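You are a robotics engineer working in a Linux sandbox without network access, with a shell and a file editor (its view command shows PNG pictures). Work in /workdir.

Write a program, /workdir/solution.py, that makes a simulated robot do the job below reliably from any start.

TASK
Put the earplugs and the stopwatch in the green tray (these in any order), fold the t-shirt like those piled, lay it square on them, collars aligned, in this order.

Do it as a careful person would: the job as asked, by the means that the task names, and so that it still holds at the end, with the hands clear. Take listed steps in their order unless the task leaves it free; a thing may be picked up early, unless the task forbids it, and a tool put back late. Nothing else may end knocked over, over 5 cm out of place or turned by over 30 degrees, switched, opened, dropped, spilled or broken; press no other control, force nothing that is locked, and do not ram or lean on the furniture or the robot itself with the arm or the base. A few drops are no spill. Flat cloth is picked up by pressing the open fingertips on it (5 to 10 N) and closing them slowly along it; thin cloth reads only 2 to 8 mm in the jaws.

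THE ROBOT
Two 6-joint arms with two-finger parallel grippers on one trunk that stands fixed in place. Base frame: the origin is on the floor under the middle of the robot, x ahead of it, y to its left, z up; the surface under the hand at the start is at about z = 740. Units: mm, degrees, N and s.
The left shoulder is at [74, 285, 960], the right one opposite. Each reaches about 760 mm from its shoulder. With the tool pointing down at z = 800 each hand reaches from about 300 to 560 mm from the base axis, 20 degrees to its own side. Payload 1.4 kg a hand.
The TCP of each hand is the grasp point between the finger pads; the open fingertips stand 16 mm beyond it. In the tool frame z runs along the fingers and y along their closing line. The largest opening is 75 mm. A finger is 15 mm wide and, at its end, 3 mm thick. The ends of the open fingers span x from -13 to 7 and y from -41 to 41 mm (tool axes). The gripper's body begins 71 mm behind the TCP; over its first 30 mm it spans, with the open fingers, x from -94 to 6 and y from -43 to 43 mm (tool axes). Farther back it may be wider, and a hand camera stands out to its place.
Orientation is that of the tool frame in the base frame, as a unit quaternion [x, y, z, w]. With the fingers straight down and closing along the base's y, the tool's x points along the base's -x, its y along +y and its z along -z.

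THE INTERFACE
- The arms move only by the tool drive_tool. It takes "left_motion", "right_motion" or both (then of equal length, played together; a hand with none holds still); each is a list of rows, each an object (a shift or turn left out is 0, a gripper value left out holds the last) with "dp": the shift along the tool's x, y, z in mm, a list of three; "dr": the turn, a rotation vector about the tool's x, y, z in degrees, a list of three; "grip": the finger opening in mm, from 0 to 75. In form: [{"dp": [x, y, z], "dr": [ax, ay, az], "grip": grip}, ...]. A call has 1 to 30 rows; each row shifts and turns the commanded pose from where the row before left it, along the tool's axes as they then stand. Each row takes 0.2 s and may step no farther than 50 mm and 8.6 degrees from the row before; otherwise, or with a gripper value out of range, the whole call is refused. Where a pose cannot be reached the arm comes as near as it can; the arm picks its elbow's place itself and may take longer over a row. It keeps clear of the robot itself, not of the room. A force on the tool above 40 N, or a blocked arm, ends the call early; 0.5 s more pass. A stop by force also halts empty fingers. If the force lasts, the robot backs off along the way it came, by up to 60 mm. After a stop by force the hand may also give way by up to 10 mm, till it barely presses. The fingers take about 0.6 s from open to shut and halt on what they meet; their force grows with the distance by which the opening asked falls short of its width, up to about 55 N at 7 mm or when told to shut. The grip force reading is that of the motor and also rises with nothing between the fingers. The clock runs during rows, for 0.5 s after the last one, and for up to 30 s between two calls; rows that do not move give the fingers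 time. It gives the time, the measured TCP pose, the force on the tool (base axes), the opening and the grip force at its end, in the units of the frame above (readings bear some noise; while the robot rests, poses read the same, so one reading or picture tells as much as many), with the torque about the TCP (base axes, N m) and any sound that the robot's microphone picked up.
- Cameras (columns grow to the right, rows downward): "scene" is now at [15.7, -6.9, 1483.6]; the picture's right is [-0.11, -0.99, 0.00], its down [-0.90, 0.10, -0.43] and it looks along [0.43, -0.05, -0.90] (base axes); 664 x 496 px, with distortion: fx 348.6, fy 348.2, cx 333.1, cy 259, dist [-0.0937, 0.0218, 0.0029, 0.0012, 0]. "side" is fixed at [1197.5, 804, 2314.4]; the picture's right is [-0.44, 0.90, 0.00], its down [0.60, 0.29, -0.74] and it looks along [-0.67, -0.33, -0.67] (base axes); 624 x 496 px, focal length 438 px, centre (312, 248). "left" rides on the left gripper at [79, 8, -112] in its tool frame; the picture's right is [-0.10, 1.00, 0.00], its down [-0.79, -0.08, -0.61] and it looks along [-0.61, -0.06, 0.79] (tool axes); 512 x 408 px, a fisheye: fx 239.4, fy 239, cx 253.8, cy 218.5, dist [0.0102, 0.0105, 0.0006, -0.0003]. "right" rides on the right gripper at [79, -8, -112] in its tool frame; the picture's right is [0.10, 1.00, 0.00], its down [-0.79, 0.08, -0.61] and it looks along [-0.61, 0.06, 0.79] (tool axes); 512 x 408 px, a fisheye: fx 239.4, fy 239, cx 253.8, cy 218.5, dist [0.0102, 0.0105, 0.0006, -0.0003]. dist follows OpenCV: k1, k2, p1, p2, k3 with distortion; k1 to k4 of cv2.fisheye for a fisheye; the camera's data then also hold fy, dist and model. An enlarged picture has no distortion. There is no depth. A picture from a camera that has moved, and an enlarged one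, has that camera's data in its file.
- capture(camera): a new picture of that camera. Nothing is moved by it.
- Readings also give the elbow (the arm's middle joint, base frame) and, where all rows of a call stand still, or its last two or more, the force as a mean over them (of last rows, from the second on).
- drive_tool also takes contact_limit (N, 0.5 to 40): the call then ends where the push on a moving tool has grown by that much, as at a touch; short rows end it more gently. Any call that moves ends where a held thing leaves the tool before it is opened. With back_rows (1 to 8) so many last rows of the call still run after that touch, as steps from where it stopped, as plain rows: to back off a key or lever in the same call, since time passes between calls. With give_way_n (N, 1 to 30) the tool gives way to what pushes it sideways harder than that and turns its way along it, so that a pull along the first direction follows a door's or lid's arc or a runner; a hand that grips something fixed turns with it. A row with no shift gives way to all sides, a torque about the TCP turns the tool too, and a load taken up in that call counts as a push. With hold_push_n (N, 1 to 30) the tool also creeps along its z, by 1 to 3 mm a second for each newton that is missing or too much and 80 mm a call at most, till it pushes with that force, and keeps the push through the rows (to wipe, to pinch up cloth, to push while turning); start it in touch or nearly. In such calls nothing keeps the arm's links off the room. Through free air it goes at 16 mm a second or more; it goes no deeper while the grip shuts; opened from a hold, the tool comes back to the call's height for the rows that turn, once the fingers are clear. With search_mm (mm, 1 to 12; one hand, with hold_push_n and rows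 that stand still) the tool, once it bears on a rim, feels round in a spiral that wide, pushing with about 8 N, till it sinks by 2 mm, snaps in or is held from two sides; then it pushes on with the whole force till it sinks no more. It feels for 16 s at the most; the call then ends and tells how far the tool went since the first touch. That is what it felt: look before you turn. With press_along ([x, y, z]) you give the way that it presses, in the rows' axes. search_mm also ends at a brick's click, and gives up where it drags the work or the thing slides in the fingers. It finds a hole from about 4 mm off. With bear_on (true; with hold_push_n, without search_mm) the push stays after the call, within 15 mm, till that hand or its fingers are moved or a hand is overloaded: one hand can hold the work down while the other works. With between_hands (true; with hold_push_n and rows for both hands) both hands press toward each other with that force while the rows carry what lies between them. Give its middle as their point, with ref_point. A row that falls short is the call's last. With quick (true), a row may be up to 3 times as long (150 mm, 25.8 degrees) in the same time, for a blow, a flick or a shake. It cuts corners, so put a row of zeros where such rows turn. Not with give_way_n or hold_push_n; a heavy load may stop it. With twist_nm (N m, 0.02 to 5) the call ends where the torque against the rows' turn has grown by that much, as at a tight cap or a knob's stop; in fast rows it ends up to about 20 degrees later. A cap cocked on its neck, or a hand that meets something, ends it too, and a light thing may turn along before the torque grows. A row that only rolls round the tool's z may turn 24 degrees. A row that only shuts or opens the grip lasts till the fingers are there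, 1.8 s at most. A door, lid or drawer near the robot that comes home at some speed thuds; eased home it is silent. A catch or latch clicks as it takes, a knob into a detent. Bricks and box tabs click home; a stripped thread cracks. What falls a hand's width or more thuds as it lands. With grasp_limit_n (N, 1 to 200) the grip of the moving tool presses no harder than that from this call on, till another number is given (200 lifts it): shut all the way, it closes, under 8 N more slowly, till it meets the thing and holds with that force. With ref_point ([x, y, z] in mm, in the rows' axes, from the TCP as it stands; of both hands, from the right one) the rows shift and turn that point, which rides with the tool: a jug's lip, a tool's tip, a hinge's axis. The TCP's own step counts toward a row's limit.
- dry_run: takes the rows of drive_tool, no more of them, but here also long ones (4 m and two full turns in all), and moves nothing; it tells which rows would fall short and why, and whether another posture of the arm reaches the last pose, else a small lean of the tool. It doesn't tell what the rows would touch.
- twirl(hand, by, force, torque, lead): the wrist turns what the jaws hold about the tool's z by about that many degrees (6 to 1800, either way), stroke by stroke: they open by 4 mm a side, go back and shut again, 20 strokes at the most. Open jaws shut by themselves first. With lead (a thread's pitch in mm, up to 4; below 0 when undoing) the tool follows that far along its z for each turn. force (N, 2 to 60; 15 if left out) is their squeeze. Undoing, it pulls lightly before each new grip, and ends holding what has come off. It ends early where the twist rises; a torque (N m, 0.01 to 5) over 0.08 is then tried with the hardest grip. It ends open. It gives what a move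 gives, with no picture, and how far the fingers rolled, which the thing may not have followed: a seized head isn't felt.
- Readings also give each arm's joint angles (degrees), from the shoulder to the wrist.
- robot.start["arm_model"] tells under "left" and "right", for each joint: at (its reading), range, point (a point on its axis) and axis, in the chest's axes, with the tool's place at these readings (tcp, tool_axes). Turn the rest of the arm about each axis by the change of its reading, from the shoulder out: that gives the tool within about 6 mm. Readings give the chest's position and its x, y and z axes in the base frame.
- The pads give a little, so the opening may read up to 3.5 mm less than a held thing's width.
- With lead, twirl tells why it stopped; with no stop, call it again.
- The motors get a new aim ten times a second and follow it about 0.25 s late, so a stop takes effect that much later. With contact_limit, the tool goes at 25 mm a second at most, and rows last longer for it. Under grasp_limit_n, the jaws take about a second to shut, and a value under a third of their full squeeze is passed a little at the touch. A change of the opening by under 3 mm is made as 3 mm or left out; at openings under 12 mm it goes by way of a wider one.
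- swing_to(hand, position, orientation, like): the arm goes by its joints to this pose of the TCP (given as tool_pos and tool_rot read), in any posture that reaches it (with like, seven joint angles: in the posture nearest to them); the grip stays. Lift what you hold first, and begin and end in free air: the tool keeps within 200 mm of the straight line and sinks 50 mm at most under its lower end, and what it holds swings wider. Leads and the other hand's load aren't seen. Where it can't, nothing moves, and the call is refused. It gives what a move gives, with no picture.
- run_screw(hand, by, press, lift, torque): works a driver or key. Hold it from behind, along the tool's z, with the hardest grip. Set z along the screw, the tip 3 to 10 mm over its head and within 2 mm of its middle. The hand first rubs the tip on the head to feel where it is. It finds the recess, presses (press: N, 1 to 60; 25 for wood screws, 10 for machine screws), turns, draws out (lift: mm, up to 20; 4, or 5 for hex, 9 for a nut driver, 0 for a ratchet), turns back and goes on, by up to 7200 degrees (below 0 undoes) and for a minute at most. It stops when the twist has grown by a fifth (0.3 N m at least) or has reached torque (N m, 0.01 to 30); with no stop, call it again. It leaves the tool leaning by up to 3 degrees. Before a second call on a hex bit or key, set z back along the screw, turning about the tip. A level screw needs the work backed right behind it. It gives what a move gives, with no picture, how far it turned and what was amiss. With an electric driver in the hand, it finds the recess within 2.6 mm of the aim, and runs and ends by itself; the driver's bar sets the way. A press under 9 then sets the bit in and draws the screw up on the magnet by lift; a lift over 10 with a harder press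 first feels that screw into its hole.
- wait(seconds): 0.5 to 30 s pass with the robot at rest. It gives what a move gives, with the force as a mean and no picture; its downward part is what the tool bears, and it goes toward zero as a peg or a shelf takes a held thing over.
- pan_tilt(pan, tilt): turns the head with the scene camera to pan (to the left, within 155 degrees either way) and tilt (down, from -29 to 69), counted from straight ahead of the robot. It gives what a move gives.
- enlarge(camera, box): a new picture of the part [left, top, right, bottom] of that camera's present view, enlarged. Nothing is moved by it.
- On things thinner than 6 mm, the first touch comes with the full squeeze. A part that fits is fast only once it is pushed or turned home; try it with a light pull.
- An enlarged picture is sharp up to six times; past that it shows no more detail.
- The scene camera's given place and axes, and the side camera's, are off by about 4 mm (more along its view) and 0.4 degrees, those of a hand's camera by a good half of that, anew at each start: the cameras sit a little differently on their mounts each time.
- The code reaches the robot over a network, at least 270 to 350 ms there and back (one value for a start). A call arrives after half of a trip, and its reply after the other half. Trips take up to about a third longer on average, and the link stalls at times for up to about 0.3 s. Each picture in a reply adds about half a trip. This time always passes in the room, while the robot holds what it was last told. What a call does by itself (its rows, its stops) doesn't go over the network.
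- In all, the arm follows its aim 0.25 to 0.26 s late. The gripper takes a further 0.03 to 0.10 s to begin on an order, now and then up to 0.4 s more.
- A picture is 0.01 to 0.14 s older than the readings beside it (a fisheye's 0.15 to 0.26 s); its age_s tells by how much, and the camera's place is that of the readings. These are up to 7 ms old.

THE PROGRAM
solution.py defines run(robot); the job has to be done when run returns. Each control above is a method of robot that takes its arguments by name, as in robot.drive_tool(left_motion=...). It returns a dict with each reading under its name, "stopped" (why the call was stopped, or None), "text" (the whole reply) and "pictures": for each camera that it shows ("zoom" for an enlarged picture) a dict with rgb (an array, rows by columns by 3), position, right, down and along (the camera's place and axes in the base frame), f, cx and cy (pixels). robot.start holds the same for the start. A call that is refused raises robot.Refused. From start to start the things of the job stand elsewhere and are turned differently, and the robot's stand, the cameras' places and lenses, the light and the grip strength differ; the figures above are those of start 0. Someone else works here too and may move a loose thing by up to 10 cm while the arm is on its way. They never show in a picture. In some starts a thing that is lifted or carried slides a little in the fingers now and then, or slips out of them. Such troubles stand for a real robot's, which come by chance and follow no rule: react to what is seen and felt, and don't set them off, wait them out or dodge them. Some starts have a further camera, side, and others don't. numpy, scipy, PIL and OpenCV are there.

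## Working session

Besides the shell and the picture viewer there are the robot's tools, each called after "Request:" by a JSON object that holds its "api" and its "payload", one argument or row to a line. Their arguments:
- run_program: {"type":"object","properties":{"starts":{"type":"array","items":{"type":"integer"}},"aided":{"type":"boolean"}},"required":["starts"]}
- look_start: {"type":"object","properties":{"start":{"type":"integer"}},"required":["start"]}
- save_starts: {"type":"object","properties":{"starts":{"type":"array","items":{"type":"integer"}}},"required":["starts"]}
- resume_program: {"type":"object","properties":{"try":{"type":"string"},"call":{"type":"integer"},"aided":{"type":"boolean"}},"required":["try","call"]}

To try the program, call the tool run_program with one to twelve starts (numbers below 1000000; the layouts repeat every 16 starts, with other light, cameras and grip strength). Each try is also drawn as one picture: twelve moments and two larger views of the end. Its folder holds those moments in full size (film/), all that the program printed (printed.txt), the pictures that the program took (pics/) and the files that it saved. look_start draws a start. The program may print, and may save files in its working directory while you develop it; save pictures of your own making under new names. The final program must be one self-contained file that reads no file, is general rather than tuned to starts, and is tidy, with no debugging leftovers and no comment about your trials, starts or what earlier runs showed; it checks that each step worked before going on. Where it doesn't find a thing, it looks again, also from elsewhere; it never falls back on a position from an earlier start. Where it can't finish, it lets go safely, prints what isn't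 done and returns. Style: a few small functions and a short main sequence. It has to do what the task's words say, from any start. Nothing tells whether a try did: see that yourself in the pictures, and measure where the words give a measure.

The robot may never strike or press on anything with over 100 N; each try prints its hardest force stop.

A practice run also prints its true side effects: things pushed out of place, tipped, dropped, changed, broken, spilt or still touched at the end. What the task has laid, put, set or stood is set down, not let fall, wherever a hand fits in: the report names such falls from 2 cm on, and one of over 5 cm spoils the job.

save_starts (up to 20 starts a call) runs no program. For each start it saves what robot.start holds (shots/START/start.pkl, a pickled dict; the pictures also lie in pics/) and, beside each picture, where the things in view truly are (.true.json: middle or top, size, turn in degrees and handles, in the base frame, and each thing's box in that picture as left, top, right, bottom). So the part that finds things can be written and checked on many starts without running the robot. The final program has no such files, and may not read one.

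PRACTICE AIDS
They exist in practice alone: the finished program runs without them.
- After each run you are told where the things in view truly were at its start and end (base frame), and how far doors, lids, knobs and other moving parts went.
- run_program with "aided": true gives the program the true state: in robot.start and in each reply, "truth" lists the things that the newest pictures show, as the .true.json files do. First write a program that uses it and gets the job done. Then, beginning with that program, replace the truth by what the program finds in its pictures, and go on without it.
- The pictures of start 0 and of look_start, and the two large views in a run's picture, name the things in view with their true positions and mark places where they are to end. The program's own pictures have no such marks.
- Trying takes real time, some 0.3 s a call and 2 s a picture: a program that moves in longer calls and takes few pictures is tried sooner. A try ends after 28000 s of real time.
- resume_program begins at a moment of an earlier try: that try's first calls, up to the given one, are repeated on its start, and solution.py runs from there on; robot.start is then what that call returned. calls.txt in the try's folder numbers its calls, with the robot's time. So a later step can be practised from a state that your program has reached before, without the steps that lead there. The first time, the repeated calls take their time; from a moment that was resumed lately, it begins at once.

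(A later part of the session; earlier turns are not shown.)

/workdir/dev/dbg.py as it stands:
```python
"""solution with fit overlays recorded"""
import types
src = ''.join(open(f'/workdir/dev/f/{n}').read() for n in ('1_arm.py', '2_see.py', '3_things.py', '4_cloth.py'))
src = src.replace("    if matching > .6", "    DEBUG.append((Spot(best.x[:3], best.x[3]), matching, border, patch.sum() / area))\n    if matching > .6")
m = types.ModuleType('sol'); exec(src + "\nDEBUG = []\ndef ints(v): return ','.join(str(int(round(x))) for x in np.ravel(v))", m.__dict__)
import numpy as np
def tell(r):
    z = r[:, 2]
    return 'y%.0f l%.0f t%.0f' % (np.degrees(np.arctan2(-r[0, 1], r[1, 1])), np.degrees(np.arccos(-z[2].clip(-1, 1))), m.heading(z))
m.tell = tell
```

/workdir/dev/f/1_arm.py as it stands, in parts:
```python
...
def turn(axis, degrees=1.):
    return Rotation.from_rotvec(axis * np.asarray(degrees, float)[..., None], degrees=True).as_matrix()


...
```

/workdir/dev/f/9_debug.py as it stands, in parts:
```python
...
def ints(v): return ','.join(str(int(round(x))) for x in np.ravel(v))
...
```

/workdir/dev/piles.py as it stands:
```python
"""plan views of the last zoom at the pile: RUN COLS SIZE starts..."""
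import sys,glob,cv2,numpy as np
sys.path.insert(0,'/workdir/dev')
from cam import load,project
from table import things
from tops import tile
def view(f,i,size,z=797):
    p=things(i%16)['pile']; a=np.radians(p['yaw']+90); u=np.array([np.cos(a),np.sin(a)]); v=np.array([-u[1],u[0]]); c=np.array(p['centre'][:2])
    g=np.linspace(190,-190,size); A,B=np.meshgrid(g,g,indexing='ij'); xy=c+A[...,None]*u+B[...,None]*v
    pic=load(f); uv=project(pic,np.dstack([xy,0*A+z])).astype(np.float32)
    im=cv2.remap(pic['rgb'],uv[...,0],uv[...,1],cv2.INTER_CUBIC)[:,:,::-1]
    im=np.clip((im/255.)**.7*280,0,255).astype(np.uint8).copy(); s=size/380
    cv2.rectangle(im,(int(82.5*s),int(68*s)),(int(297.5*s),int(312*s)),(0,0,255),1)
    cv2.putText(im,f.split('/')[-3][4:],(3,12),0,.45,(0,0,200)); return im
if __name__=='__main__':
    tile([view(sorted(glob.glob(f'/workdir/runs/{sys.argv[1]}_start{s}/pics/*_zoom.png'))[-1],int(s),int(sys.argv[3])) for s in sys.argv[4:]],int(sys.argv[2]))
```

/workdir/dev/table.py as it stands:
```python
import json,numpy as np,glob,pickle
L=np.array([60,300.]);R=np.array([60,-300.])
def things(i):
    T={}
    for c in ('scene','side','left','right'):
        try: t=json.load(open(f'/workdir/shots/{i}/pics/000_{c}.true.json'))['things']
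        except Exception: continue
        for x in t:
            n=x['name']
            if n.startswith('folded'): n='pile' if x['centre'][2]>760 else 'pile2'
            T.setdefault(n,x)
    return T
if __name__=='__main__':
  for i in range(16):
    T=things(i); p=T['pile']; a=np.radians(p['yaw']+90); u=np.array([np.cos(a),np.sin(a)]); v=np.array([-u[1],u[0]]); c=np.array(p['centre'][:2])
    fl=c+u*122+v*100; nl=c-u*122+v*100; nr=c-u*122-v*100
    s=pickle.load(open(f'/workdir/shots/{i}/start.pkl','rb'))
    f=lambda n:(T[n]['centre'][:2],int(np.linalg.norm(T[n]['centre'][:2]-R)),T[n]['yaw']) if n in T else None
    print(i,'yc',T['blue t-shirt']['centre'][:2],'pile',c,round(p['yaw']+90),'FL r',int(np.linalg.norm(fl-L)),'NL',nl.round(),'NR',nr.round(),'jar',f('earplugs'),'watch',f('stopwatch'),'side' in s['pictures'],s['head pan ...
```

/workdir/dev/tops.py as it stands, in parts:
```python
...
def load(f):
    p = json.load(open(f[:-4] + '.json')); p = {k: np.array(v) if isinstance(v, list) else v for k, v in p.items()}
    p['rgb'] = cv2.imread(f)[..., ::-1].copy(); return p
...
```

Request:
{"api": "run_program", "payload": {
  "starts": [61,65,70,56,55,62,64,59,77,74,73,76],
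  "aided": true
}}

```text
start 61: the program ran to its end; ended at 414 s after 192 calls; force stops 0; side effects: none; picture: runs/026_start61/film.png
truly, at the start (base frame, mm): earplugs middle [772.0, -371.0, 762.0], turned 26.0 degrees; odds tray top [505.0, 320.0, 744.0], turned 0.0 degrees; stopwatch middle [550.0, -468.0, 750.0], turned -4.0 degrees; blue t-shirt middle [444.0, -70.0, 742.0], its own corners (two of the hem, then the upper outer ends) [[191.0, -261.0, 742.0], [178.0, 103.0, 742.0], [561.0, 209.0, 743.0], [580.0, -340.0, 743.0]], the middle of its top edge [668.0, -62.0, 742.0], 100% lying open; folded blue t-shirt middle [327.0, -453.0, 771.0], turned -91.0 degrees; folded blue t-shirt middle [336.0, -462.0, 750.0], turned -94.0 degrees; green tray middle [505.0, 320.0, 757.0], turned 0.0 degrees
truly, at the end (base frame, mm): earplugs middle [453.0, 318.0, 766.0], turned 148.0 degrees; odds tray top [505.0, 320.0, 744.0], turned 0.0 degrees; stopwatch middle [531.0, 322.0, 754.0], turned -90.0 degrees; blue t-shirt middle [322.0, -446.0, 795.0], its own corners (two of the hem, then the upper outer ends) [[412.0, -359.0, 788.0], [419.0, -531.0, 788.0], [347.0, -424.0, 790.0], [345.0, -467.0, 786.0]], the middle of its top edge [441.0, -465.0, 783.0], 27% lying open; folded blue t-shirt middle [328.0, -451.0, 771.0], turned -90.0 degrees; folded blue t-shirt middle [337.0, -460.0, 750.0], turned -93.0 degrees; green tray middle [505.0, 320.0, 757.0], turned 0.0 degrees; plug-on coil middle [162.0, -1010.0, 753.0], turned -90.0 degrees
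pile 323,-452,-1,205 see 2,-7,-7/87 see -37,-57,1/-89 see -1,8,1/-89 see 2,-2,-2/-89 | r stop 544,-466 -64,14>0,14 gap 49.4 off -1,1,2 put 274,159,740 off -2,-3,1 F 8
see 5,-7,-3/64 see -1,0,0/62 | l stop 270,149 -80,6>-4,6 gap 49.7 off -2,1,1 put 541,323,742 off -3,1,1 F 8
see 11,-5,-3 see -1,1,0 STOP set_grip<take stopped in row 5 (right hand): the held thing left the tool; the commanded pose is now the  | | r earp 765,-370 None gap 28.9 see 12,-4,-3 see -1,0,0 | r earp 762,-359 0,58>0,58 gap 48.3 off -5,-2,-13 put 274,159,740 off 0,4,0 F 5
see 7,0,0 see 1,2,-1 | l earp 265,156 0,2>-4,2 gap 48.3 off -5,-11,4 put 463,320,739 off -9,-1,1 F 10
sleeve 3.0 sleeve 3.8 strip 679,-68,198 collar 4.3 3.8 
packet 406,-105,-178,239,215 _round 6.8 
packet 318,-68,-25,226,215 pile 323,-452,-1,205  9.2 9.2 -6,0,-5 -1,0,2 
packet 324,-457,0,223,208

start 65: the program ran to its end; ended at 413 s after 192 calls; force stops 0; side effects: none; picture: runs/026_start65/film.png
truly, at the start (base frame, mm): earplugs middle [564.0, -327.0, 762.0], turned 26.0 degrees; odds tray top [505.0, 470.0, 744.0], turned 0.0 degrees; stopwatch middle [549.0, -232.0, 750.0], turned 89.0 degrees; blue t-shirt middle [444.0, 80.0, 742.0], its own corners (two of the hem, then the upper outer ends) [[191.0, -111.0, 742.0], [178.0, 253.0, 742.0], [561.0, 359.0, 743.0], [580.0, -190.0, 743.0]], the middle of its top edge [668.0, 88.0, 742.0], 100% lying open; folded blue t-shirt middle [321.0, -303.0, 771.0], turned -97.0 degrees; folded blue t-shirt middle [329.0, -318.0, 750.0], turned -99.0 degrees; green tray middle [505.0, 470.0, 757.0], turned 0.0 degrees; plug-on coil middle [162.0, -860.0, 753.0], turned -90.0 degrees
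truly, at the end (base frame, mm): earplugs middle [462.0, 468.0, 766.0], turned 147.0 degrees; odds tray top [505.0, 470.0, 744.0], turned 0.0 degrees; stopwatch middle [539.0, 469.0, 754.0], turned 90.0 degrees; blue t-shirt middle [326.0, -307.0, 795.0], its own corners (two of the hem, then the upper outer ends) [[450.0, -271.0, 787.0], [408.0, -374.0, 797.0], [358.0, -271.0, 798.0], [347.0, -309.0, 786.0]], the middle of its top edge [439.0, -320.0, 789.0], 26% lying open; green tray middle [505.0, 470.0, 757.0], turned 0.0 degrees; plug-on coil middle [162.0, -860.0, 753.0], turned -90.0 degrees; plug-on coil middle [162.0, -915.0, 753.0], turned -82.0 degrees; folded blue t-shirt middle [322.0, -303.0, 771.0], turned -96.0 degrees; folded blue t-shirt middle [330.0, -317.0, 750.0], turned -99.0 degrees; plug-on coil middle [162.0, -973.0, 753.0], turned -96.0 degrees
pile 330,-312,-6,203 see -3,7,-2 see -1,2,0 | r earp 574,-336 -48,46>0,46 gap 48.5 off 0,-1,1 put 273,303,740 off 2,6,8 F 7
see -4,4,-1 see -2,1,-1 | l earp 282,298 0,2>-24,2 gap 48.1 off -1,-1,2 put 462,476,737 off 0,1,3 F 9
see -3,10,-3/-2 see -3,1,1/-3 | r stop 557,-240 -12,32>0,40 gap 50.0 off 0,-1,1 put 273,303,740 off 3,4,7 F 6
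see 3,4,-3/73 see -5,1,0/72 | l stop 283,293 72,14>-20,14 gap 50.2 off -3,0,3 put 542,476,742 off -1,1,5 F 10
sleeve 4.4 [l0.0] corner 3.6 sleeve 4.2 near 4.4 3.8 strip 671,99,201 [l2.3 r1.9] collar 2.3 1.9 end r 1.9 
packet 400,83,-177,233,216 _round 5.0 
packet 361,86,-13,234,216 pile 330,-312,-6,203  8.2 9.0 4,2,8 -4,-4,1 
packet 337,-318,-5,245,208

start 70: the program ran to its end; ended at 382 s after 177 calls; force stops 0; side effects: none; picture: runs/026_start70/film.png
truly, at the start (base frame, mm): earplugs middle [702.0, -249.0, 762.0], turned -159.0 degrees; odds tray top [505.0, 470.0, 744.0], turned 0.0 degrees; stopwatch middle [543.0, -313.0, 750.0], turned -127.0 degrees; blue t-shirt middle [444.0, 80.0, 742.0], its own corners (two of the hem, then the upper outer ends) [[191.0, -111.0, 742.0], [178.0, 253.0, 742.0], [561.0, 359.0, 743.0], [580.0, -190.0, 743.0]], the middle of its top edge [668.0, 88.0, 742.0], 100% lying open; folded blue t-shirt middle [312.0, -266.0, 771.0], turned -88.0 degrees; folded blue t-shirt middle [322.0, -273.0, 750.0], turned -90.0 degrees; green tray middle [505.0, 470.0, 757.0], turned 0.0 degrees
truly, at the end (base frame, mm): earplugs middle [468.0, 473.0, 766.0], turned -96.0 degrees; odds tray top [505.0, 470.0, 744.0], turned 0.0 degrees; stopwatch middle [542.0, 467.0, 754.0], turned -92.0 degrees; blue t-shirt middle [312.0, -276.0, 795.0], its own corners (two of the hem, then the upper outer ends) [[418.0, -186.0, 788.0], [427.0, -333.0, 788.0], [324.0, -240.0, 801.0], [290.0, -268.0, 792.0]], the middle of its top edge [422.0, -258.0, 788.0], 26% lying open; plug-on coil middle [162.0, -860.0, 753.0], turned -90.0 degrees; green tray middle [505.0, 470.0, 757.0], turned 0.0 degrees; plug-on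 coil middle [162.0, -915.0, 753.0], turned -82.0 degrees; plug-on coil middle [162.0, -973.0, 753.0], turned -96.0 degrees; folded blue t-shirt middle [312.0, -266.0, 771.0], turned -88.0 degrees; folded blue t-shirt middle [322.0, -273.0, 750.0], turned -90.0 degrees
pile 325,-270,3,203 see -14,-2,-6/-34 see 4,1,-1/-35 | r stop 557,-316 -32,32>0,40 gap 49.5 off 1,0,2 put 273,309,740 off 3,1,2 F 6
see -8,0,-2/72 see -1,1,1/71 | l stop 274,306 68,16>-20,16 gap 49.5 off -2,0,1 put 544,474,742 off -2,1,1 F 8
see -14,-2,-3 see 0,1,-1 | r earp 720,-253 0,48>0,48 gap 48.5 off -2,1,-2 put 273,309,740 off 0,4,2 F 5
see -11,-1,2 see -1,2,1 | l earp 279,314 0,-2>-24,0 gap 48.0 off 0,1,-1 put 469,474,741 off -2,-2,4 F 10
sleeve 4.0 sleeve 4.5 near 4.2 5.5 strip 666,102,185 collar 3.0 3.5 
packet 381,86,180,236,205 _round 3.8 
packet 345,109,-8,227,208 pile 325,-270,3,203  7.5 8.5 4,1,0 6,0,-3 
packet 328,-278,5,238,206

start 56: the program ran to its end; ended at 361 s after 167 calls; force stops 0; side effects: none; picture: runs/026_start56/film.png
truly, at the start (base frame, mm): earplugs middle [699.0, -217.0, 762.0], turned 91.0 degrees; odds tray top [505.0, 470.0, 744.0], turned 0.0 degrees; stopwatch middle [505.0, -251.0, 750.0], turned -76.0 degrees; blue t-shirt middle [444.0, 80.0, 742.0], its own corners (two of the hem, then the upper outer ends) [[191.0, -111.0, 742.0], [178.0, 253.0, 742.0], [561.0, 359.0, 743.0], [580.0, -190.0, 743.0]], the middle of its top edge [668.0, 88.0, 742.0], 100% lying open; folded blue t-shirt middle [291.0, -253.0, 771.0], turned -85.0 degrees; folded blue t-shirt middle [305.0, -256.0, 750.0], turned -87.0 degrees; plug-on coil middle [162.0, -860.0, 753.0], turned -90.0 degrees
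truly, at the end (base frame, mm): earplugs middle [469.0, 472.0, 766.0], turned 153.0 degrees; odds tray top [505.0, 470.0, 744.0], turned 0.0 degrees; stopwatch middle [536.0, 470.0, 754.0], turned -93.0 degrees; blue t-shirt middle [286.0, -249.0, 795.0], its own corners (two of the hem, then the upper outer ends) [[385.0, -156.0, 789.0], [405.0, -322.0, 788.0], [300.0, -208.0, 803.0], [299.0, -251.0, 786.0]], the middle of its top edge [393.0, -227.0, 790.0], 26% lying open; plug-on coil middle [162.0, -860.0, 753.0], turned -90.0 degrees; green tray middle [505.0, 470.0, 757.0], turned 0.0 degrees; plug-on coil middle [162.0, -915.0, 753.0], turned -82.0 degrees; folded blue t-shirt middle [291.0, -252.0, 771.0], turned -84.0 degrees; folded blue t-shirt middle [305.0, -255.0, 750.0], turned -87.0 degrees; plug-on coil middle [162.0, -973.0, 753.0], turned -96.0 degrees
pile 292,-256,6,203 see 7,10,0/10 see -5,-1,0/9 | r stop 505,-254 4,32>0,40 gap 50.0 off -2,0,4 put 274,309,740 off 2,5,9 F 6
see 4,1,-5/75 see 1,1,1/76 | l stop 285,298 76,14>-20,14 gap 49.6 off 1,0,0 put 540,470,741 off -2,-3,-1 F 6
see 9,10,1 see -4,2,1 | r earp 701,-220 0,50>0,50 gap 48.6 off 0,-1,1 put 274,309,740 off 0,4,5 F 6
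see -4,-1,1 see 0,0,0 | l earp 282,297 0,2>-24,2 gap 48.3 off -2,0,1 put 464,471,743 off -1,-2,2 F 9
sleeve 3.6 sleeve 2.9 strip 693,86,190 collar 3.2 3.4 
packet 414,93,-179,238,218 _round 4.4 
packet 336,122,-3,226,219 pile 292,-256,6,203  8.4 8.9 3,-3,0 2,-8,-2 
packet 293,-259,8,225,198

start 55: the program ran to its end; ended at 359 s after 166 calls; force stops 0; side effects: none; picture: runs/026_start55/film.png
truly, at the start (base frame, mm): earplugs middle [561.0, -399.0, 762.0], turned 136.0 degrees; odds tray top [505.0, 370.0, 744.0], turned 0.0 degrees; stopwatch middle [697.0, -322.0, 750.0], turned 90.0 degrees; blue t-shirt middle [444.0, -20.0, 742.0], its own corners (two of the hem, then the upper outer ends) [[191.0, -211.0, 742.0], [178.0, 153.0, 742.0], [561.0, 259.0, 743.0], [580.0, -290.0, 743.0]], the middle of its top edge [668.0, -12.0, 742.0], 100% lying open; folded blue t-shirt middle [303.0, -379.0, 771.0], turned -80.0 degrees; folded blue t-shirt middle [316.0, -377.0, 750.0], turned -82.0 degrees; green tray middle [505.0, 370.0, 757.0], turned 0.0 degrees
truly, at the end (base frame, mm): earplugs middle [465.0, 369.0, 766.0], turned -116.0 degrees; odds tray top [505.0, 370.0, 744.0], turned 0.0 degrees; stopwatch middle [534.0, 372.0, 754.0], turned -90.0 degrees; blue t-shirt middle [296.0, -370.0, 796.0], its own corners (two of the hem, then the upper outer ends) [[371.0, -275.0, 787.0], [410.0, -429.0, 786.0], [325.0, -337.0, 811.0], [288.0, -350.0, 793.0]], the middle of its top edge [407.0, -345.0, 785.0], 26% lying open; folded blue t-shirt middle [303.0, -378.0, 771.0], turned -80.0 degrees; folded blue t-shirt middle [317.0, -377.0, 750.0], turned -82.0 degrees; green tray middle [505.0, 370.0, 757.0], turned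 0.0 degrees; plug-on coil middle [162.0, -960.0, 753.0], turned -90.0 degrees
pile 298,-380,10,204 see 16,-1,0 see -3,-2,1 | r earp 556,-401 0,24>0,24 gap 47.7 off 0,-1,1 put 275,206,740 off 0,-3,1 F 8
see 1,4,0 see 1,1,0 | l earp 282,180 0,4>-12,4 gap 48.3 off -4,0,1 put 465,371,742 off -2,0,2 F 10
see 14,3,6/0 see -1,-2,-2/-0 | r stop 691,-324 0,46>0,46 gap 49.6 off 2,0,5 put 275,206,740 off 5,6,5 F 6
see -2,0,-3/68 see 2,0,0/68 | l stop 290,190 -88,8>-8,8 gap 49.3 off -2,-1,0 put 541,373,745 off -3,0,-4 F 6
sleeve 4.5 sleeve 4.2 strip 685,-6,185 NOREG collar 4.2 4.2 
packet 404,-27,-174,233,206 NOREG _round 3.8 
packet 324,-25,-25,228,206 pile 298,-380,10,204 NOREG  7.0 6.7 -4,-4,-1 0,0,0 
packet 300,-383,9,227,193

start 62: the program ran to its end; ended at 360 s after 165 calls; force stops 0; side effects: none; picture: runs/026_start62/film.png
truly, at the start (base frame, mm): earplugs middle [535.0, -560.0, 762.0], turned 6.0 degrees; odds tray top [505.0, 320.0, 744.0], turned 0.0 degrees; stopwatch middle [537.0, -395.0, 750.0], turned -138.0 degrees; blue t-shirt middle [444.0, -70.0, 742.0], its own corners (two of the hem, then the upper outer ends) [[191.0, -261.0, 742.0], [178.0, 103.0, 742.0], [561.0, 209.0, 743.0], [580.0, -340.0, 743.0]], the middle of its top edge [668.0, -62.0, 742.0], 100% lying open; folded blue t-shirt middle [300.0, -392.0, 771.0], turned -90.0 degrees; folded blue t-shirt middle [309.0, -401.0, 750.0], turned -93.0 degrees; green tray middle [505.0, 320.0, 757.0], turned 0.0 degrees
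truly, at the end (base frame, mm): earplugs middle [466.0, 324.0, 766.0], turned 138.0 degrees; odds tray top [505.0, 320.0, 744.0], turned 0.0 degrees; stopwatch middle [538.0, 322.0, 754.0], turned 94.0 degrees; blue t-shirt middle [303.0, -376.0, 795.0], its own corners (two of the hem, then the upper outer ends) [[409.0, -299.0, 785.0], [404.0, -465.0, 791.0], [346.0, -340.0, 799.0], [299.0, -366.0, 789.0]], the middle of its top edge [422.0, -378.0, 784.0], 27% lying open; folded blue t-shirt middle [300.0, -391.0, 771.0], turned -90.0 degrees; folded blue t-shirt middle [309.0, -400.0, 750.0], turned -92.0 degrees; green tray middle [505.0, 320.0, 757.0], turned 0.0 degrees
pile 299,-383,0,204 see 6,-28,0 see -3,0,1 | r earp 534,-550 0,24>0,24 gap 47.6 off 1,0,3 put 274,171,740 off -4,-3,2 F 8
see 6,-19,-1 see -3,1,-1 | l earp 278,157 0,2>-4,2 gap 47.3 off 0,0,-1 put 465,325,739 off -1,-1,0 F 10
see 10,-20,0/-51 see -4,0,0/-50 | r stop 536,-385 -40,16>0,16 gap 50.2 off 1,0,2 put 274,171,740 off -1,-2,3 F 10
see 9,-25,0/65 see -1,-1,-1/64 | l stop 279,160 -80,8>-4,8 gap 50.2 off -3,1,0 put 540,324,742 off -3,0,-2 F 6
sleeve 4.2 sleeve 3.9 strip 698,-51,199 collar 3.9 2.6 end l 0.8 end r 1.6 
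packet 410,-74,-174,238,217 NOREG _round 4.7 
packet 358,-15,-12,234,217 pile 299,-384,0,203  8.1 8.6 -1,9,6 -3,2,3 
packet 305,-375,-3,236,204

start 64: the program ran to its end; ended at 359 s after 165 calls; force stops 0; side effects: none; picture: runs/026_start64/film.png
truly, at the start (base frame, mm): earplugs middle [576.0, -532.0, 762.0], turned -110.0 degrees; odds tray top [505.0, 320.0, 744.0], turned 0.0 degrees; stopwatch middle [500.0, -392.0, 750.0], turned 13.0 degrees; blue t-shirt middle [444.0, -70.0, 742.0], its own corners (two of the hem, then the upper outer ends) [[191.0, -261.0, 742.0], [178.0, 103.0, 742.0], [561.0, 209.0, 743.0], [580.0, -340.0, 743.0]], the middle of its top edge [668.0, -62.0, 742.0], 100% lying open; folded blue t-shirt middle [303.0, -453.0, 771.0], turned -89.0 degrees; folded blue t-shirt middle [312.0, -460.0, 750.0], turned -91.0 degrees; green tray middle [505.0, 320.0, 757.0], turned 0.0 degrees
truly, at the end (base frame, mm): earplugs middle [463.0, 324.0, 766.0], turned 14.0 degrees; odds tray top [505.0, 320.0, 744.0], turned 0.0 degrees; stopwatch middle [539.0, 323.0, 754.0], turned -90.0 degrees; blue t-shirt middle [307.0, -432.0, 796.0], its own corners (two of the hem, then the upper outer ends) [[404.0, -344.0, 785.0], [400.0, -519.0, 788.0], [344.0, -398.0, 795.0], [315.0, -441.0, 786.0]], the middle of its top edge [425.0, -436.0, 783.0], 25% lying open; folded blue t-shirt middle [304.0, -450.0, 771.0], turned -86.0 degrees; folded blue t-shirt middle [316.0, -454.0, 750.0], turned -89.0 degrees; green tray middle [505.0, 320.0, 757.0], turned 0.0 degrees; plug-on coil middle [162.0, -1010.0, 753.0], turned -90.0 degrees
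pile 301,-442,2,203 see 8,-16,-4/-77 see -3,0,0/-78 | r stop 497,-382 -64,14>0,14 gap 49.7 off -1,0,1 put 275,167,740 off -2,-3,2 F 9
see 4,-25,1/63 see -3,1,0/63 | l stop 276,156 -80,6>-4,6 gap 49.7 off -1,0,0 put 544,323,744 off -1,-2,0 F 9
see 7,-18,-1 see -2,0,0 | r earp 573,-520 0,28>0,28 gap 47.5 off -3,0,-1 put 275,167,740 off 1,1,4 F 9
see 7,-18,-1 see -4,1,0 | l earp 278,160 0,0>-4,0 gap 47.9 off -1,0,0 put 467,324,742 off -1,-1,-2 F 6
sleeve 3.6 sleeve 3.2 strip 679,-62,196 collar 4.0 3.2 end l 1.8 
packet 413,-87,180,235,213 NOREG _round 4.0 
packet 350,-37,-25,227,213 pile 301,-442,2,203  7.6 8.3 0,7,-1 1,4,-1 
packet 308,-437,1,234,198

start 59: the program ran to its end; ended at 385 s after 178 calls; force stops 0; side effects: none; picture: runs/026_start59/film.png
truly, at the start (base frame, mm): earplugs middle [555.0, -331.0, 762.0], turned -1.0 degrees; odds tray top [555.0, 470.0, 744.0], turned 0.0 degrees; stopwatch middle [561.0, -462.0, 750.0], turned 17.0 degrees; blue t-shirt middle [494.0, 80.0, 742.0], its own corners (two of the hem, then the upper outer ends) [[241.0, -111.0, 742.0], [228.0, 253.0, 742.0], [611.0, 359.0, 743.0], [630.0, -190.0, 743.0]], the middle of its top edge [718.0, 88.0, 742.0], 100% lying open; folded blue t-shirt middle [347.0, -315.0, 771.0], turned -96.0 degrees; folded blue t-shirt middle [356.0, -328.0, 750.0], turned -98.0 degrees; plug-on coil middle [212.0, -860.0, 753.0], turned -90.0 degrees; plug-on coil middle [212.0, -915.0, 753.0], turned -82.0 degrees
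truly, at the end (base frame, mm): earplugs middle [518.0, 472.0, 766.0], turned 2.0 degrees; odds tray top [555.0, 470.0, 744.0], turned 0.0 degrees; stopwatch middle [587.0, 471.0, 754.0], turned 88.0 degrees; blue t-shirt middle [344.0, -323.0, 795.0], its own corners (two of the hem, then the upper outer ends) [[452.0, -247.0, 788.0], [431.0, -414.0, 787.0], [384.0, -274.0, 803.0], [335.0, -303.0, 793.0]], the middle of its top edge [462.0, -341.0, 790.0], 25% lying open; plug-on coil middle [212.0, -860.0, 753.0], turned -90.0 degrees; plug-on coil middle [212.0, -915.0, 753.0], turned -82.0 degrees; green tray middle [555.0, 470.0, 757.0], turned 0.0 degrees; folded blue t-shirt middle [347.0, -314.0, 771.0], turned -95.0 degrees; folded blue t-shirt middle [356.0, -328.0, 750.0], turned -98.0 degrees; plug-on coil middle [212.0, -973.0, 753.0], turned -96.0 degrees; plug-on coil middle [212.0, -1028.0, 753.0], turned -86.0 degrees
pile 345,-316,-5,202 see 4,5,-5 see 3,-3,1 | r earp 552,-333 64,50>0,50 gap 48.6 off 1,0,1 put 301,311,740 off -2,1,-4 F 4
see -4,-5,1 see 0,0,0 | l earp 291,317 0,8>-20,8 gap 48.4 off -3,0,1 put 516,471,742 off -1,0,3 F 11
see 2,0,-11/-74 see 5,-2,2/-72 | r stop 556,-463 -52,48>0,48 gap 49.3 off 2,2,1 put 301,311,740 off 0,4,0 F 5
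see 2,-1,-4/67 see 0,0,1/67 | l stop 294,326 60,26>-20,26 gap 49.5 off -3,1,1 put 592,470,744 off -2,-2,-3 F 7
near 4.0 3.5 sleeve 3.7 sleeve 3.7 strip 688,92,189 collar 3.3 3.3 
packet 417,106,-178,238,206 _round 4.6 
packet 338,116,-9,231,204 pile 345,-316,-5,202  8.8 9.5 4,-1,0 7,8,-4 
packet 346,-326,-3,234,208

start 77: the program ran to its end; ended at 370 s after 167 calls; force stops 0; side effects: none; picture: runs/026_start77/film.png
truly, at the start (base frame, mm): earplugs middle [772.0, -371.0, 762.0], turned 26.0 degrees; odds tray top [505.0, 320.0, 744.0], turned 0.0 degrees; stopwatch middle [550.0, -468.0, 750.0], turned -4.0 degrees; blue t-shirt middle [444.0, -70.0, 742.0], its own corners (two of the hem, then the upper outer ends) [[191.0, -261.0, 742.0], [178.0, 103.0, 742.0], [561.0, 209.0, 743.0], [580.0, -340.0, 743.0]], the middle of its top edge [668.0, -62.0, 742.0], 100% lying open; folded blue t-shirt middle [327.0, -453.0, 771.0], turned -91.0 degrees; folded blue t-shirt middle [336.0, -462.0, 750.0], turned -94.0 degrees; green tray middle [505.0, 320.0, 757.0], turned 0.0 degrees
truly, at the end (base frame, mm): earplugs middle [464.0, 320.0, 766.0], turned 131.0 degrees; odds tray top [505.0, 320.0, 744.0], turned 0.0 degrees; stopwatch middle [537.0, 321.0, 754.0], turned -90.0 degrees; blue t-shirt middle [330.0, -446.0, 796.0], its own corners (two of the hem, then the upper outer ends) [[431.0, -357.0, 788.0], [425.0, -537.0, 790.0], [359.0, -407.0, 798.0], [348.0, -461.0, 792.0]], the middle of its top edge [444.0, -451.0, 790.0], 26% lying open; folded blue t-shirt middle [328.0, -450.0, 771.0], turned -90.0 degrees; folded blue t-shirt middle [337.0, -459.0, 750.0], turned -93.0 degrees; green tray middle [505.0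, 320.0, 757.0], turned 0.0 degrees; plug-on coil middle [162.0, -1010.0, 753.0], turned -90.0 degrees
pile 327,-459,-1,208 see -3,0,-4/88 see 1,2,1/88 | r stop 550,-474 -72,30>0,30 gap 49.5 off -2,0,0 put 274,158,740 off -1,-4,-1 F 8
see 0,-6,-4/62 see 0,0,1/63 | l stop 266,149 -80,6>-4,6 gap 49.5 off -4,1,-1 put 543,320,741 off -2,0,-1 F 6
see 3,1,-2 see -1,1,0 | r earp 774,-376 0,58>0,58 gap 48.9 off -1,1,-4 put 274,158,740 off 4,5,1 F 5
see 4,-2,-2 see -1,-1,0 | l earp 270,159 0,2>-4,2 gap 47.7 off -3,0,0 put 466,319,739 off -2,0,1 F 8
sleeve 2.3 sleeve 3.6 strip 682,-75,198 collar 3.5 3.7 
packet 423,-113,180,241,210 _round 4.0 
packet 345,-73,-18,235,206 pile 327,-459,-1,208  9.2 8.3 1,-1,-3 4,-1,2 
packet 331,-465,0,237,207

start 74: the program ran to its end; ended at 372 s after 166 calls; force stops 0; side effects: none; picture: runs/026_start74/film.png
truly, at the start (base frame, mm): earplugs middle [759.0, -222.0, 762.0], turned 80.0 degrees; odds tray top [505.0, 470.0, 744.0], turned 0.0 degrees; stopwatch middle [518.0, -434.0, 750.0], turned -42.0 degrees; blue t-shirt middle [444.0, 80.0, 742.0], its own corners (two of the hem, then the upper outer ends) [[191.0, -111.0, 742.0], [178.0, 253.0, 742.0], [561.0, 359.0, 743.0], [580.0, -190.0, 743.0]], the middle of its top edge [668.0, 88.0, 742.0], 100% lying open; folded blue t-shirt middle [302.0, -283.0, 771.0], turned -91.0 degrees; folded blue t-shirt middle [311.0, -292.0, 750.0], turned -93.0 degrees; green tray middle [505.0, 470.0, 757.0], turned 0.0 degrees
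truly, at the end (base frame, mm): earplugs middle [461.0, 466.0, 766.0], turned 140.0 degrees; odds tray top [505.0, 470.0, 744.0], turned 0.0 degrees; stopwatch middle [535.0, 471.0, 754.0], turned -90.0 degrees; blue t-shirt middle [303.0, -284.0, 795.0], its own corners (two of the hem, then the upper outer ends) [[413.0, -207.0, 794.0], [386.0, -384.0, 789.0], [356.0, -254.0, 798.0], [310.0, -247.0, 797.0]], the middle of its top edge [420.0, -283.0, 782.0], 28% lying open; plug-on coil middle [162.0, -860.0, 753.0], turned -90.0 degrees; green tray middle [505.0, 470.0, 757.0], turned 0.0 degrees; plug-on coil middle [162.0, -915.0, 753.0], turned -82.0 degrees; folded blue t-shirt middle [302.0, -282.0, 771.0], turned -90.0 degrees; folded blue t-shirt middle [311.0, -291.0, 750.0], turned -93.0 degrees; plug-on coil middle [162.0, -973.0, 753.0], turned -96.0 degrees
pile 304,-287,1,202 see 2,12,-2/48 see -1,-4,-1/46 | r stop 521,-437 60,46>0,46 gap 49.9 off 1,0,1 put 271,304,740 off 0,0,-2 F 6
see 8,6,-4/75 see -2,2,0/74 | l stop 266,294 72,12>-20,12 gap 49.9 off -5,-1,1 put 538,476,746 off -1,0,-3 F 4
see 7,0,-4 see 0,-3,0 | r earp 760,-222 0,58>0,58 gap 48.7 off 0,1,1 put 271,304,740 off 2,3,1 F 4
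see 1,4,0 see -1,2,0 | l earp 266,298 0,-2>-24,-2 gap 48.1 off -1,-1,0 put 458,472,739 off 0,1,4 F 9
sleeve 4.3 sleeve 4.6 strip 681,94,196 collar 4.3 2.6 end l 1.7 
packet 418,90,-176,234,218 _round 7.0 
packet 333,120,-4,231,221 pile 304,-287,1,202  8.4 9.3 0,-1,3 -2,1,-1 
packet 308,-293,0,233,212

start 73: the program ran to its end; ended at 368 s after 166 calls; force stops 0; side effects: none; picture: runs/026_start73/film.png
truly, at the start (base frame, mm): earplugs middle [708.0, -242.0, 762.0], turned -101.0 degrees; odds tray top [505.0, 470.0, 744.0], turned 0.0 degrees; stopwatch middle [533.0, -452.0, 750.0], turned 119.0 degrees; blue t-shirt middle [444.0, 80.0, 742.0], its own corners (two of the hem, then the upper outer ends) [[191.0, -111.0, 742.0], [178.0, 253.0, 742.0], [561.0, 359.0, 743.0], [580.0, -190.0, 743.0]], the middle of its top edge [668.0, 88.0, 742.0], 100% lying open; folded blue t-shirt middle [307.0, -261.0, 771.0], turned -84.0 degrees; folded blue t-shirt middle [321.0, -264.0, 750.0], turned -87.0 degrees; green tray middle [505.0, 470.0, 757.0], turned 0.0 degrees
truly, at the end (base frame, mm): earplugs middle [470.0, 468.0, 766.0], turned -33.0 degrees; odds tray top [505.0, 470.0, 744.0], turned 0.0 degrees; stopwatch middle [534.0, 468.0, 754.0], turned 89.0 degrees; blue t-shirt middle [297.0, -260.0, 797.0], its own corners (two of the hem, then the upper outer ends) [[391.0, -200.0, 792.0], [407.0, -325.0, 789.0], [317.0, -217.0, 809.0], [272.0, -235.0, 794.0]], the middle of its top edge [418.0, -250.0, 785.0], 26% lying open; plug-on coil middle [162.0, -860.0, 753.0], turned -90.0 degrees; green tray middle [505.0, 470.0, 757.0], turned 0.0 degrees; plug-on coil middle [162.0, -915.0, 753.0], turned -82.0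 degrees; folded blue t-shirt middle [307.0, -261.0, 771.0], turned -84.0 degrees; folded blue t-shirt middle [321.0, -264.0, 750.0], turned -87.0 degrees; plug-on coil middle [162.0, -973.0, 753.0], turned -96.0 degrees
pile 310,-264,6,201 see 1,-2,3/29 see -1,-1,-1/28 | r stop 536,-455 48,46>0,46 gap 50.0 off 0,1,1 put 273,303,740 off 1,4,7 F 6
see -12,8,-8/75 see 8,1,0/71 | l stop 287,285 72,14>-20,14 gap 50.5 off -6,0,1 put 543,461,741 off -2,-2,-5 F 6
see 9,6,4 see -5,3,1 | r earp 710,-246 0,50>0,50 gap 47.9 off 1,-1,4 put 273,303,740 off 3,4,6 F 7
see -13,0,1 see 4,1,1 | l earp 287,284 0,0>-24,0 gap 48.6 off -3,1,0 put 467,459,744 off 0,-2,1 F 10
sleeve 4.2 sleeve 3.6 strip 687,91,186 NOREG [l4.0 r2.1] collar 4.0 2.1 end r 1.9 
packet 431,102,-171,230,213 _round 5.1 
packet 327,103,-2,230,211 pile 310,-264,6,201  8.9 8.0 4,-1,2 0,-8,0 
packet 309,-270,10,227,199

start 76: the program ran to its end; ended at 353 s after 167 calls; force stops 0; side effects: none; picture: runs/026_start76/film.png
truly, at the start (base frame, mm): earplugs middle [708.0, -354.0, 762.0], turned -62.0 degrees; odds tray top [505.0, 370.0, 744.0], turned 0.0 degrees; stopwatch middle [534.0, -364.0, 750.0], turned -90.0 degrees; blue t-shirt middle [444.0, -20.0, 742.0], its own corners (two of the hem, then the upper outer ends) [[191.0, -211.0, 742.0], [178.0, 153.0, 742.0], [561.0, 259.0, 743.0], [580.0, -290.0, 743.0]], the middle of its top edge [668.0, -12.0, 742.0], 100% lying open; folded blue t-shirt middle [297.0, -413.0, 771.0], turned -94.0 degrees; folded blue t-shirt middle [306.0, -425.0, 750.0], turned -96.0 degrees; green tray middle [505.0, 370.0, 757.0], turned 0.0 degrees
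truly, at the end (base frame, mm): earplugs middle [463.0, 369.0, 766.0], turned 37.0 degrees; odds tray top [505.0, 370.0, 744.0], turned 0.0 degrees; stopwatch middle [539.0, 364.0, 754.0], turned 86.0 degrees; blue t-shirt middle [298.0, -415.0, 795.0], its own corners (two of the hem, then the upper outer ends) [[408.0, -335.0, 788.0], [403.0, -490.0, 788.0], [343.0, -386.0, 802.0], [290.0, -411.0, 792.0]], the middle of its top edge [413.0, -420.0, 790.0], 26% lying open; folded blue t-shirt middle [298.0, -412.0, 771.0], turned -93.0 degrees; folded blue t-shirt middle [306.0, -423.0, 750.0], turned -95.0 degrees; green tray middle [505.0, 370.0, 757.0], turned 0.0 degrees; plug-on coil middle [162.0, -960.0, 753.0], turned -90.0 degrees
pile 302,-418,-4,204 see 1,3,-1/-0 see -1,2,0/-0 | r stop 539,-369 8,22>0,22 gap 49.5 off -3,1,-2 put 274,206,740 off -2,0,9 F 14
see -4,-9,-2/70 see -1,1,0/70 | l stop 279,190 -80,8>-8,8 gap 49.8 off -4,1,0 put 546,374,741 off -2,-1,-1 F 7
see 0,3,2 see -2,4,1 | r earp 715,-360 0,50>0,50 gap 48.2 off 0,-1,-2 put 274,204,740 off 4,7,7 F 8
see -2,-4,-1 see -2,1,0 | l earp 284,195 0,4>-8,4 gap 48.0 off -1,-1,0 put 468,372,739 off -2,0,1 F 10
sleeve 4.0 sleeve 4.3 strip 694,-20,198 collar 2.6 3.3 
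packet 446,-39,-177,235,215 NOREG _round 5.2 
packet 353,0,-7,228,214 pile 302,-418,-4,204  9.9 9.3 -4,1,6 2,-4,-1 
packet 307,-426,-1,231,205
```

```bash
cd /workdir/dev; cp -r f f_026; python piles.py 026 6 280 61 65 70 56 55 62 64 59 77 74 73 76; python - <<'E'
import json
T=json.load(open('/workdir/runs/026_start64/truth.json'))
print(len(T))
for e in T[-1:]:
    print(e['tag']); 
    for t in e['truth']: print(json.dumps(t)[:700])
E
```

```text
65
['run', 'run', 'lay_on_pile', 'lies_square']
{"name": "earplugs", "centre": [463.0, 324.0, 766.0], "size": [49.0, 49.0, 44.0], "yaw": 14.0, "tilt": 0, "foot_top_z": [744.0, 788.0]}
{"name": "odds tray", "top": [505.0, 320.0, 744.0], "size": [174.0, 114.0], "yaw": 0.0}
{"name": "stopwatch", "centre": [539.0, 323.0, 754.0], "size": [50.0, 66.0, 20.0], "yaw": -90.0, "tilt": 0, "foot_top_z": [744.0, 764.0]}
{"name": "blue t-shirt", "centre": [307.0, -432.0, 796.0], "corners": [[418.0, -341.0, 818.0], [209.0, -333.0, 797.0], [206.0, -534.0, 805.0], [411.0, -534.0, 809.0]], "top_z": 826.0, "own_corners": [[404.0, -344.0, 785.0], [400.0, -519.0, 788.0], [344.0, -398.0, 795.0], [315.0, -441.0, 786.0]], "lies_open": 0.25, "neck": [425.0, -436.0, 783.0]}
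{"name": "folded blue t-shirt", "centre": [304.0, -450.0, 771.0], "size": [215.0, 244.0, 21.0], "yaw": -86.0, "tilt": 0, "foot_top_z": [761.0, 781.0]}
{"name": "folded blue t-shirt", "centre": [316.0, -454.0, 750.0], "size": [215.0, 244.0, 21.0], "yaw": -89.0, "tilt": 0, "foot_top_z": [738.0, 762.0]}
{"name": "green tray", "centre": [505.0, 320.0, 757.0], "size": [180.0, 120.0, 35.0], "yaw": 0.0, "tilt": 0, "foot_top_z": [740.0, 775.0]}
{"name": "plug-on coil", "centre": [162.0, -1010.0, 753.0], "size": [22.0, 40.0, 26.0], "yaw": -90.0, "tilt": 0, "foot_top_z": [740.0, 766.0]}Traceback (most recent call last):
  File "/workdir/dev/piles.py", line 6, in <module>
    from tops import tile
ImportError: cannot import name 'tile' from 'tops' (/workdir/dev/tops.py)
```

View /workdir/view/a.png

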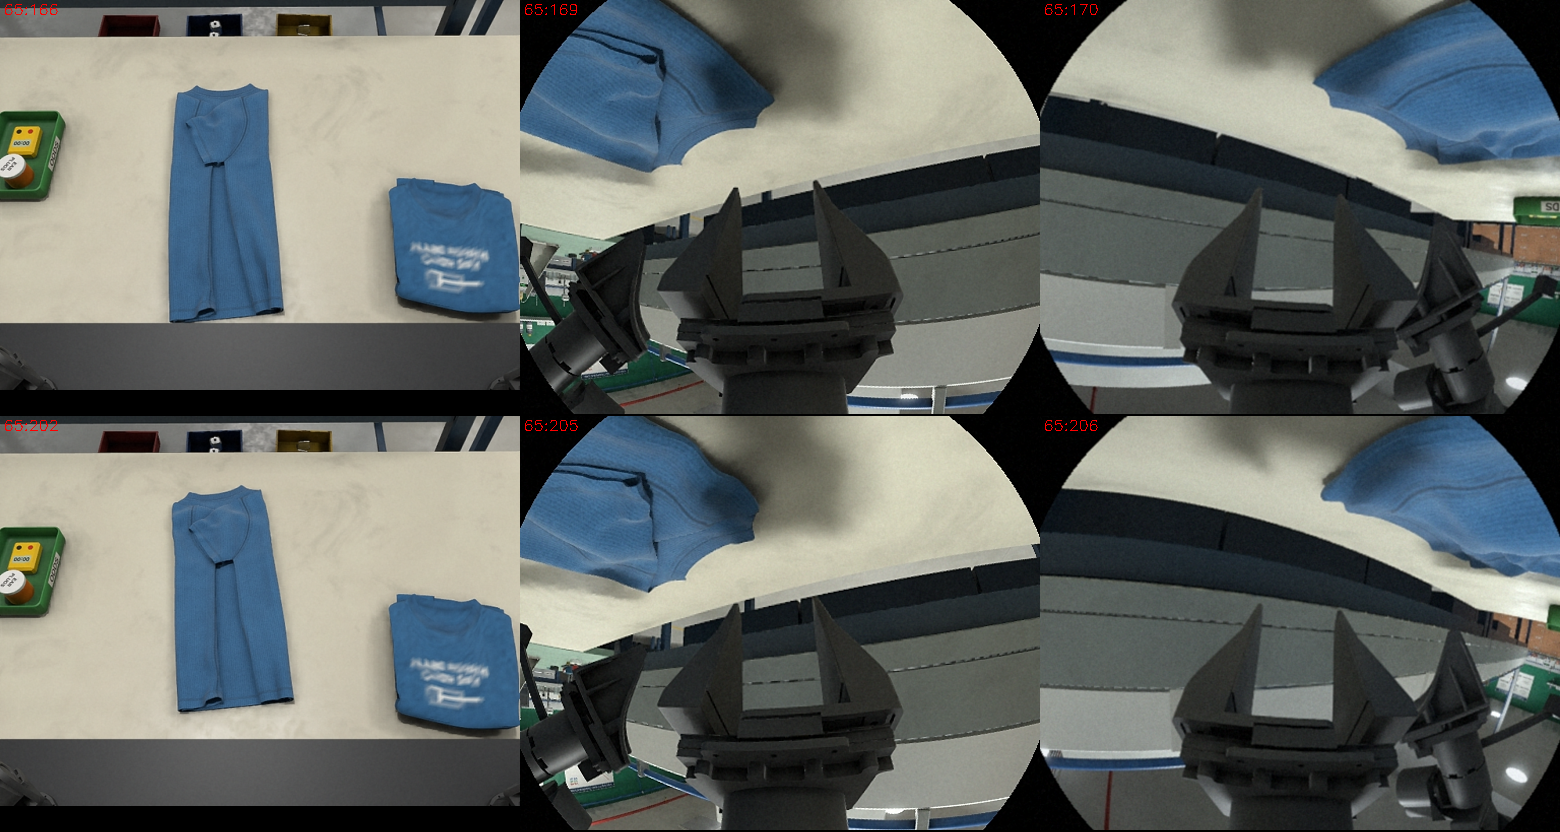

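```bash
cd /workdir/dev; cat piles.py; grep -l "from tops\|import tops" *.py; ls /workdir/runs/026_start64/pics | tail -4; ls /workdir/shots | head -30 | tr '\n' ' '
```

```text
"""plan views of the last zoom at the pile: RUN COLS SIZE starts..."""
import sys,glob,cv2,numpy as np
sys.path.insert(0,'/workdir/dev')
from cam import load,project
from table import things
from tops import tile
def view(f,i,size,z=797):
    p=things(i%16)['pile']; a=np.radians(p['yaw']+90); u=np.array([np.cos(a),np.sin(a)]); v=np.array([-u[1],u[0]]); c=np.array(p['centre'][:2])
    g=np.linspace(190,-190,size); A,B=np.meshgrid(g,g,indexing='ij'); xy=c+A[...,None]*u+B[...,None]*v
    pic=load(f); uv=project(pic,np.dstack([xy,0*A+z])).astype(np.float32)
    im=cv2.remap(pic['rgb'],uv[...,0],uv[...,1],cv2.INTER_CUBIC)[:,:,::-1]
    im=np.clip((im/255.)**.7*280,0,255).astype(np.uint8).copy(); s=size/380
    cv2.rectangle(im,(int(82.5*s),int(68*s)),(int(297.5*s),int(312*s)),(0,0,255),1)
    cv2.putText(im,f.split('/')[-3][4:],(3,12),0,.45,(0,0,200)); return im
if __name__=='__main__':
    tile([view(sorted(glob.glob(f'/workdir/runs/{sys.argv[1]}_start{s}/pics/*_zoom.png'))[-1],int(s),int(sys.argv[3])) for s in sys.argv[4:]],int(sys.argv[2]))
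piles.py
seq.py
seq2.py
seq3.py
t1.py
198_zoom.json
198_zoom.png
199_zoom.json
199_zoom.png
0 1 10 11 12 13 14 15 2 3 4 5 6 7 8 9 
```

```bash
cd /workdir/dev; mv tops.py collar_far.py; cat > tops.py <<'E'
import cv2, numpy as np
def tile(ims, cols, out='/workdir/view/a.png'):
    ims = list(ims)
    while len(ims) % cols: ims.append(ims[0] * 0)
    cv2.imwrite(out, np.vstack([np.hstack(ims[i:i + cols]) for i in range(0, len(ims), cols)]))
E
python piles.py 026 4 380 61 65 70 56 55 62 64 59 77 74 73 76
cat > res.py <<'E'
"""true result against the pile, from aided runs"""
import sys, json, glob, re, numpy as np
from dbg import m
for run in sys.argv[1:]:
  for d in sorted(glob.glob(f'/workdir/runs/{run}_start*'), key=lambda d: int(d.split('start')[-1])):
    T = json.load(open(d + '/truth.json')); txt = open(d + '/printed.txt').read()
    sh = next(t for e in T[::-1] for t in e['truth'] if t['name'] == 'blue t-shirt')
    pl = next(t for e in T[::-1] for t in e['truth'] if t['name'] == 'folded blue t-shirt' and t['centre'][2] > 760)
    R = m.turn(m.UP, pl['yaw'] + 90); c = np.array(pl['centre']); f = lambda p: ((np.array(p) - c) @ R)[..., :2]
    C = f(sh['corners']); est = [float(x) for x in re.findall(r'pile (\S+)', txt)[-1].split(',')]
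    print(d.split('start')[-1], 'pile y%.0f' % c[1], 'est err', m.ints([*f([*est[:2], 0]), est[2] - pl['yaw'] - 90]).ljust(10), 'centre', m.ints(f(sh['centre'])).ljust(7), 'neck', m.ints(f(sh['neck'])).ljust(8), 'corners', ' '.join(m.ints(x).ljust(9) for x in C), 'hem', *[m.ints(x) for x in f(sh['own_corners'][:2])], 'top', sh['top_z'] - 781)
E
python res.py 026
```

```text
55 pile y-378 est err -5,-1,0    centre -6,9    neck 108,14   corners 96,115    -108,101  -111,-91  104,-80   hem 85,90 97,-69 top 46.0
56 pile y-252 est err 1,-4,0     centre -5,4    neck 104,14   corners 106,105   -103,97   -95,-104  110,-100  hem 104,86 106,-82 top 40.0
59 pile y-314 est err -2,-2,0    centre -2,-9   neck 117,-17  corners -111,85   -99,-117  113,-97   101,97    hem 99,76 92,-92 top 40.0
61 pile y-451 est err -5,-1,-1   centre -6,5    neck 113,-14  corners 113,93    -103,110  -116,-89  101,-103  hem 84,92 91,-80 top 40.0
62 pile y-391 est err -1,7,0     centre 3,15    neck 122,13   corners 110,117   -97,121   -105,-91  111,-81   hem 109,92 104,-74 top 46.0
64 pile y-450 est err -2,8,-2    centre 4,18    neck 122,6    corners 121,101   -87,123   -104,-77  101,-91   hem 107,99 91,-76 top 45.0
65 pile y-303 est err 9,-8,0     centre 4,-4    neck 118,-5   corners -95,93    -97,-111  111,-103  118,94    hem 124,45 93,-62 top 41.0
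70 pile y-266 est err 13,-4,1    centre 0,-10   neck 110,4    corners 106,103   -111,74   -99,-119  107,-107  hem 109,76 113,-71 top 45.0
73 pile y-261 est err 3,-3,0     centre -10,2   neck 112,-1   corners 85,108    -114,93   -110,-108 113,-86   hem 90,52 93,-74 top 48.0
74 pile y-282 est err 2,-5,1     centre 1,-2    neck 118,-1   corners 107,107   -105,97   -112,-105 109,-99   hem 111,75 84,-102 top 47.0
76 pile y-412 est err 4,-6,-1    centre 0,-3    neck 115,-2   corners 106,105   -106,92   -98,-109  111,-100  hem 106,83 109,-72 top 39.0
77 pile y-450 est err -1,-9,-1   centre 2,4     neck 116,-1   corners 107,113   -98,105   -102,-99  104,-104  hem 103,93 97,-87 top 46.0
```

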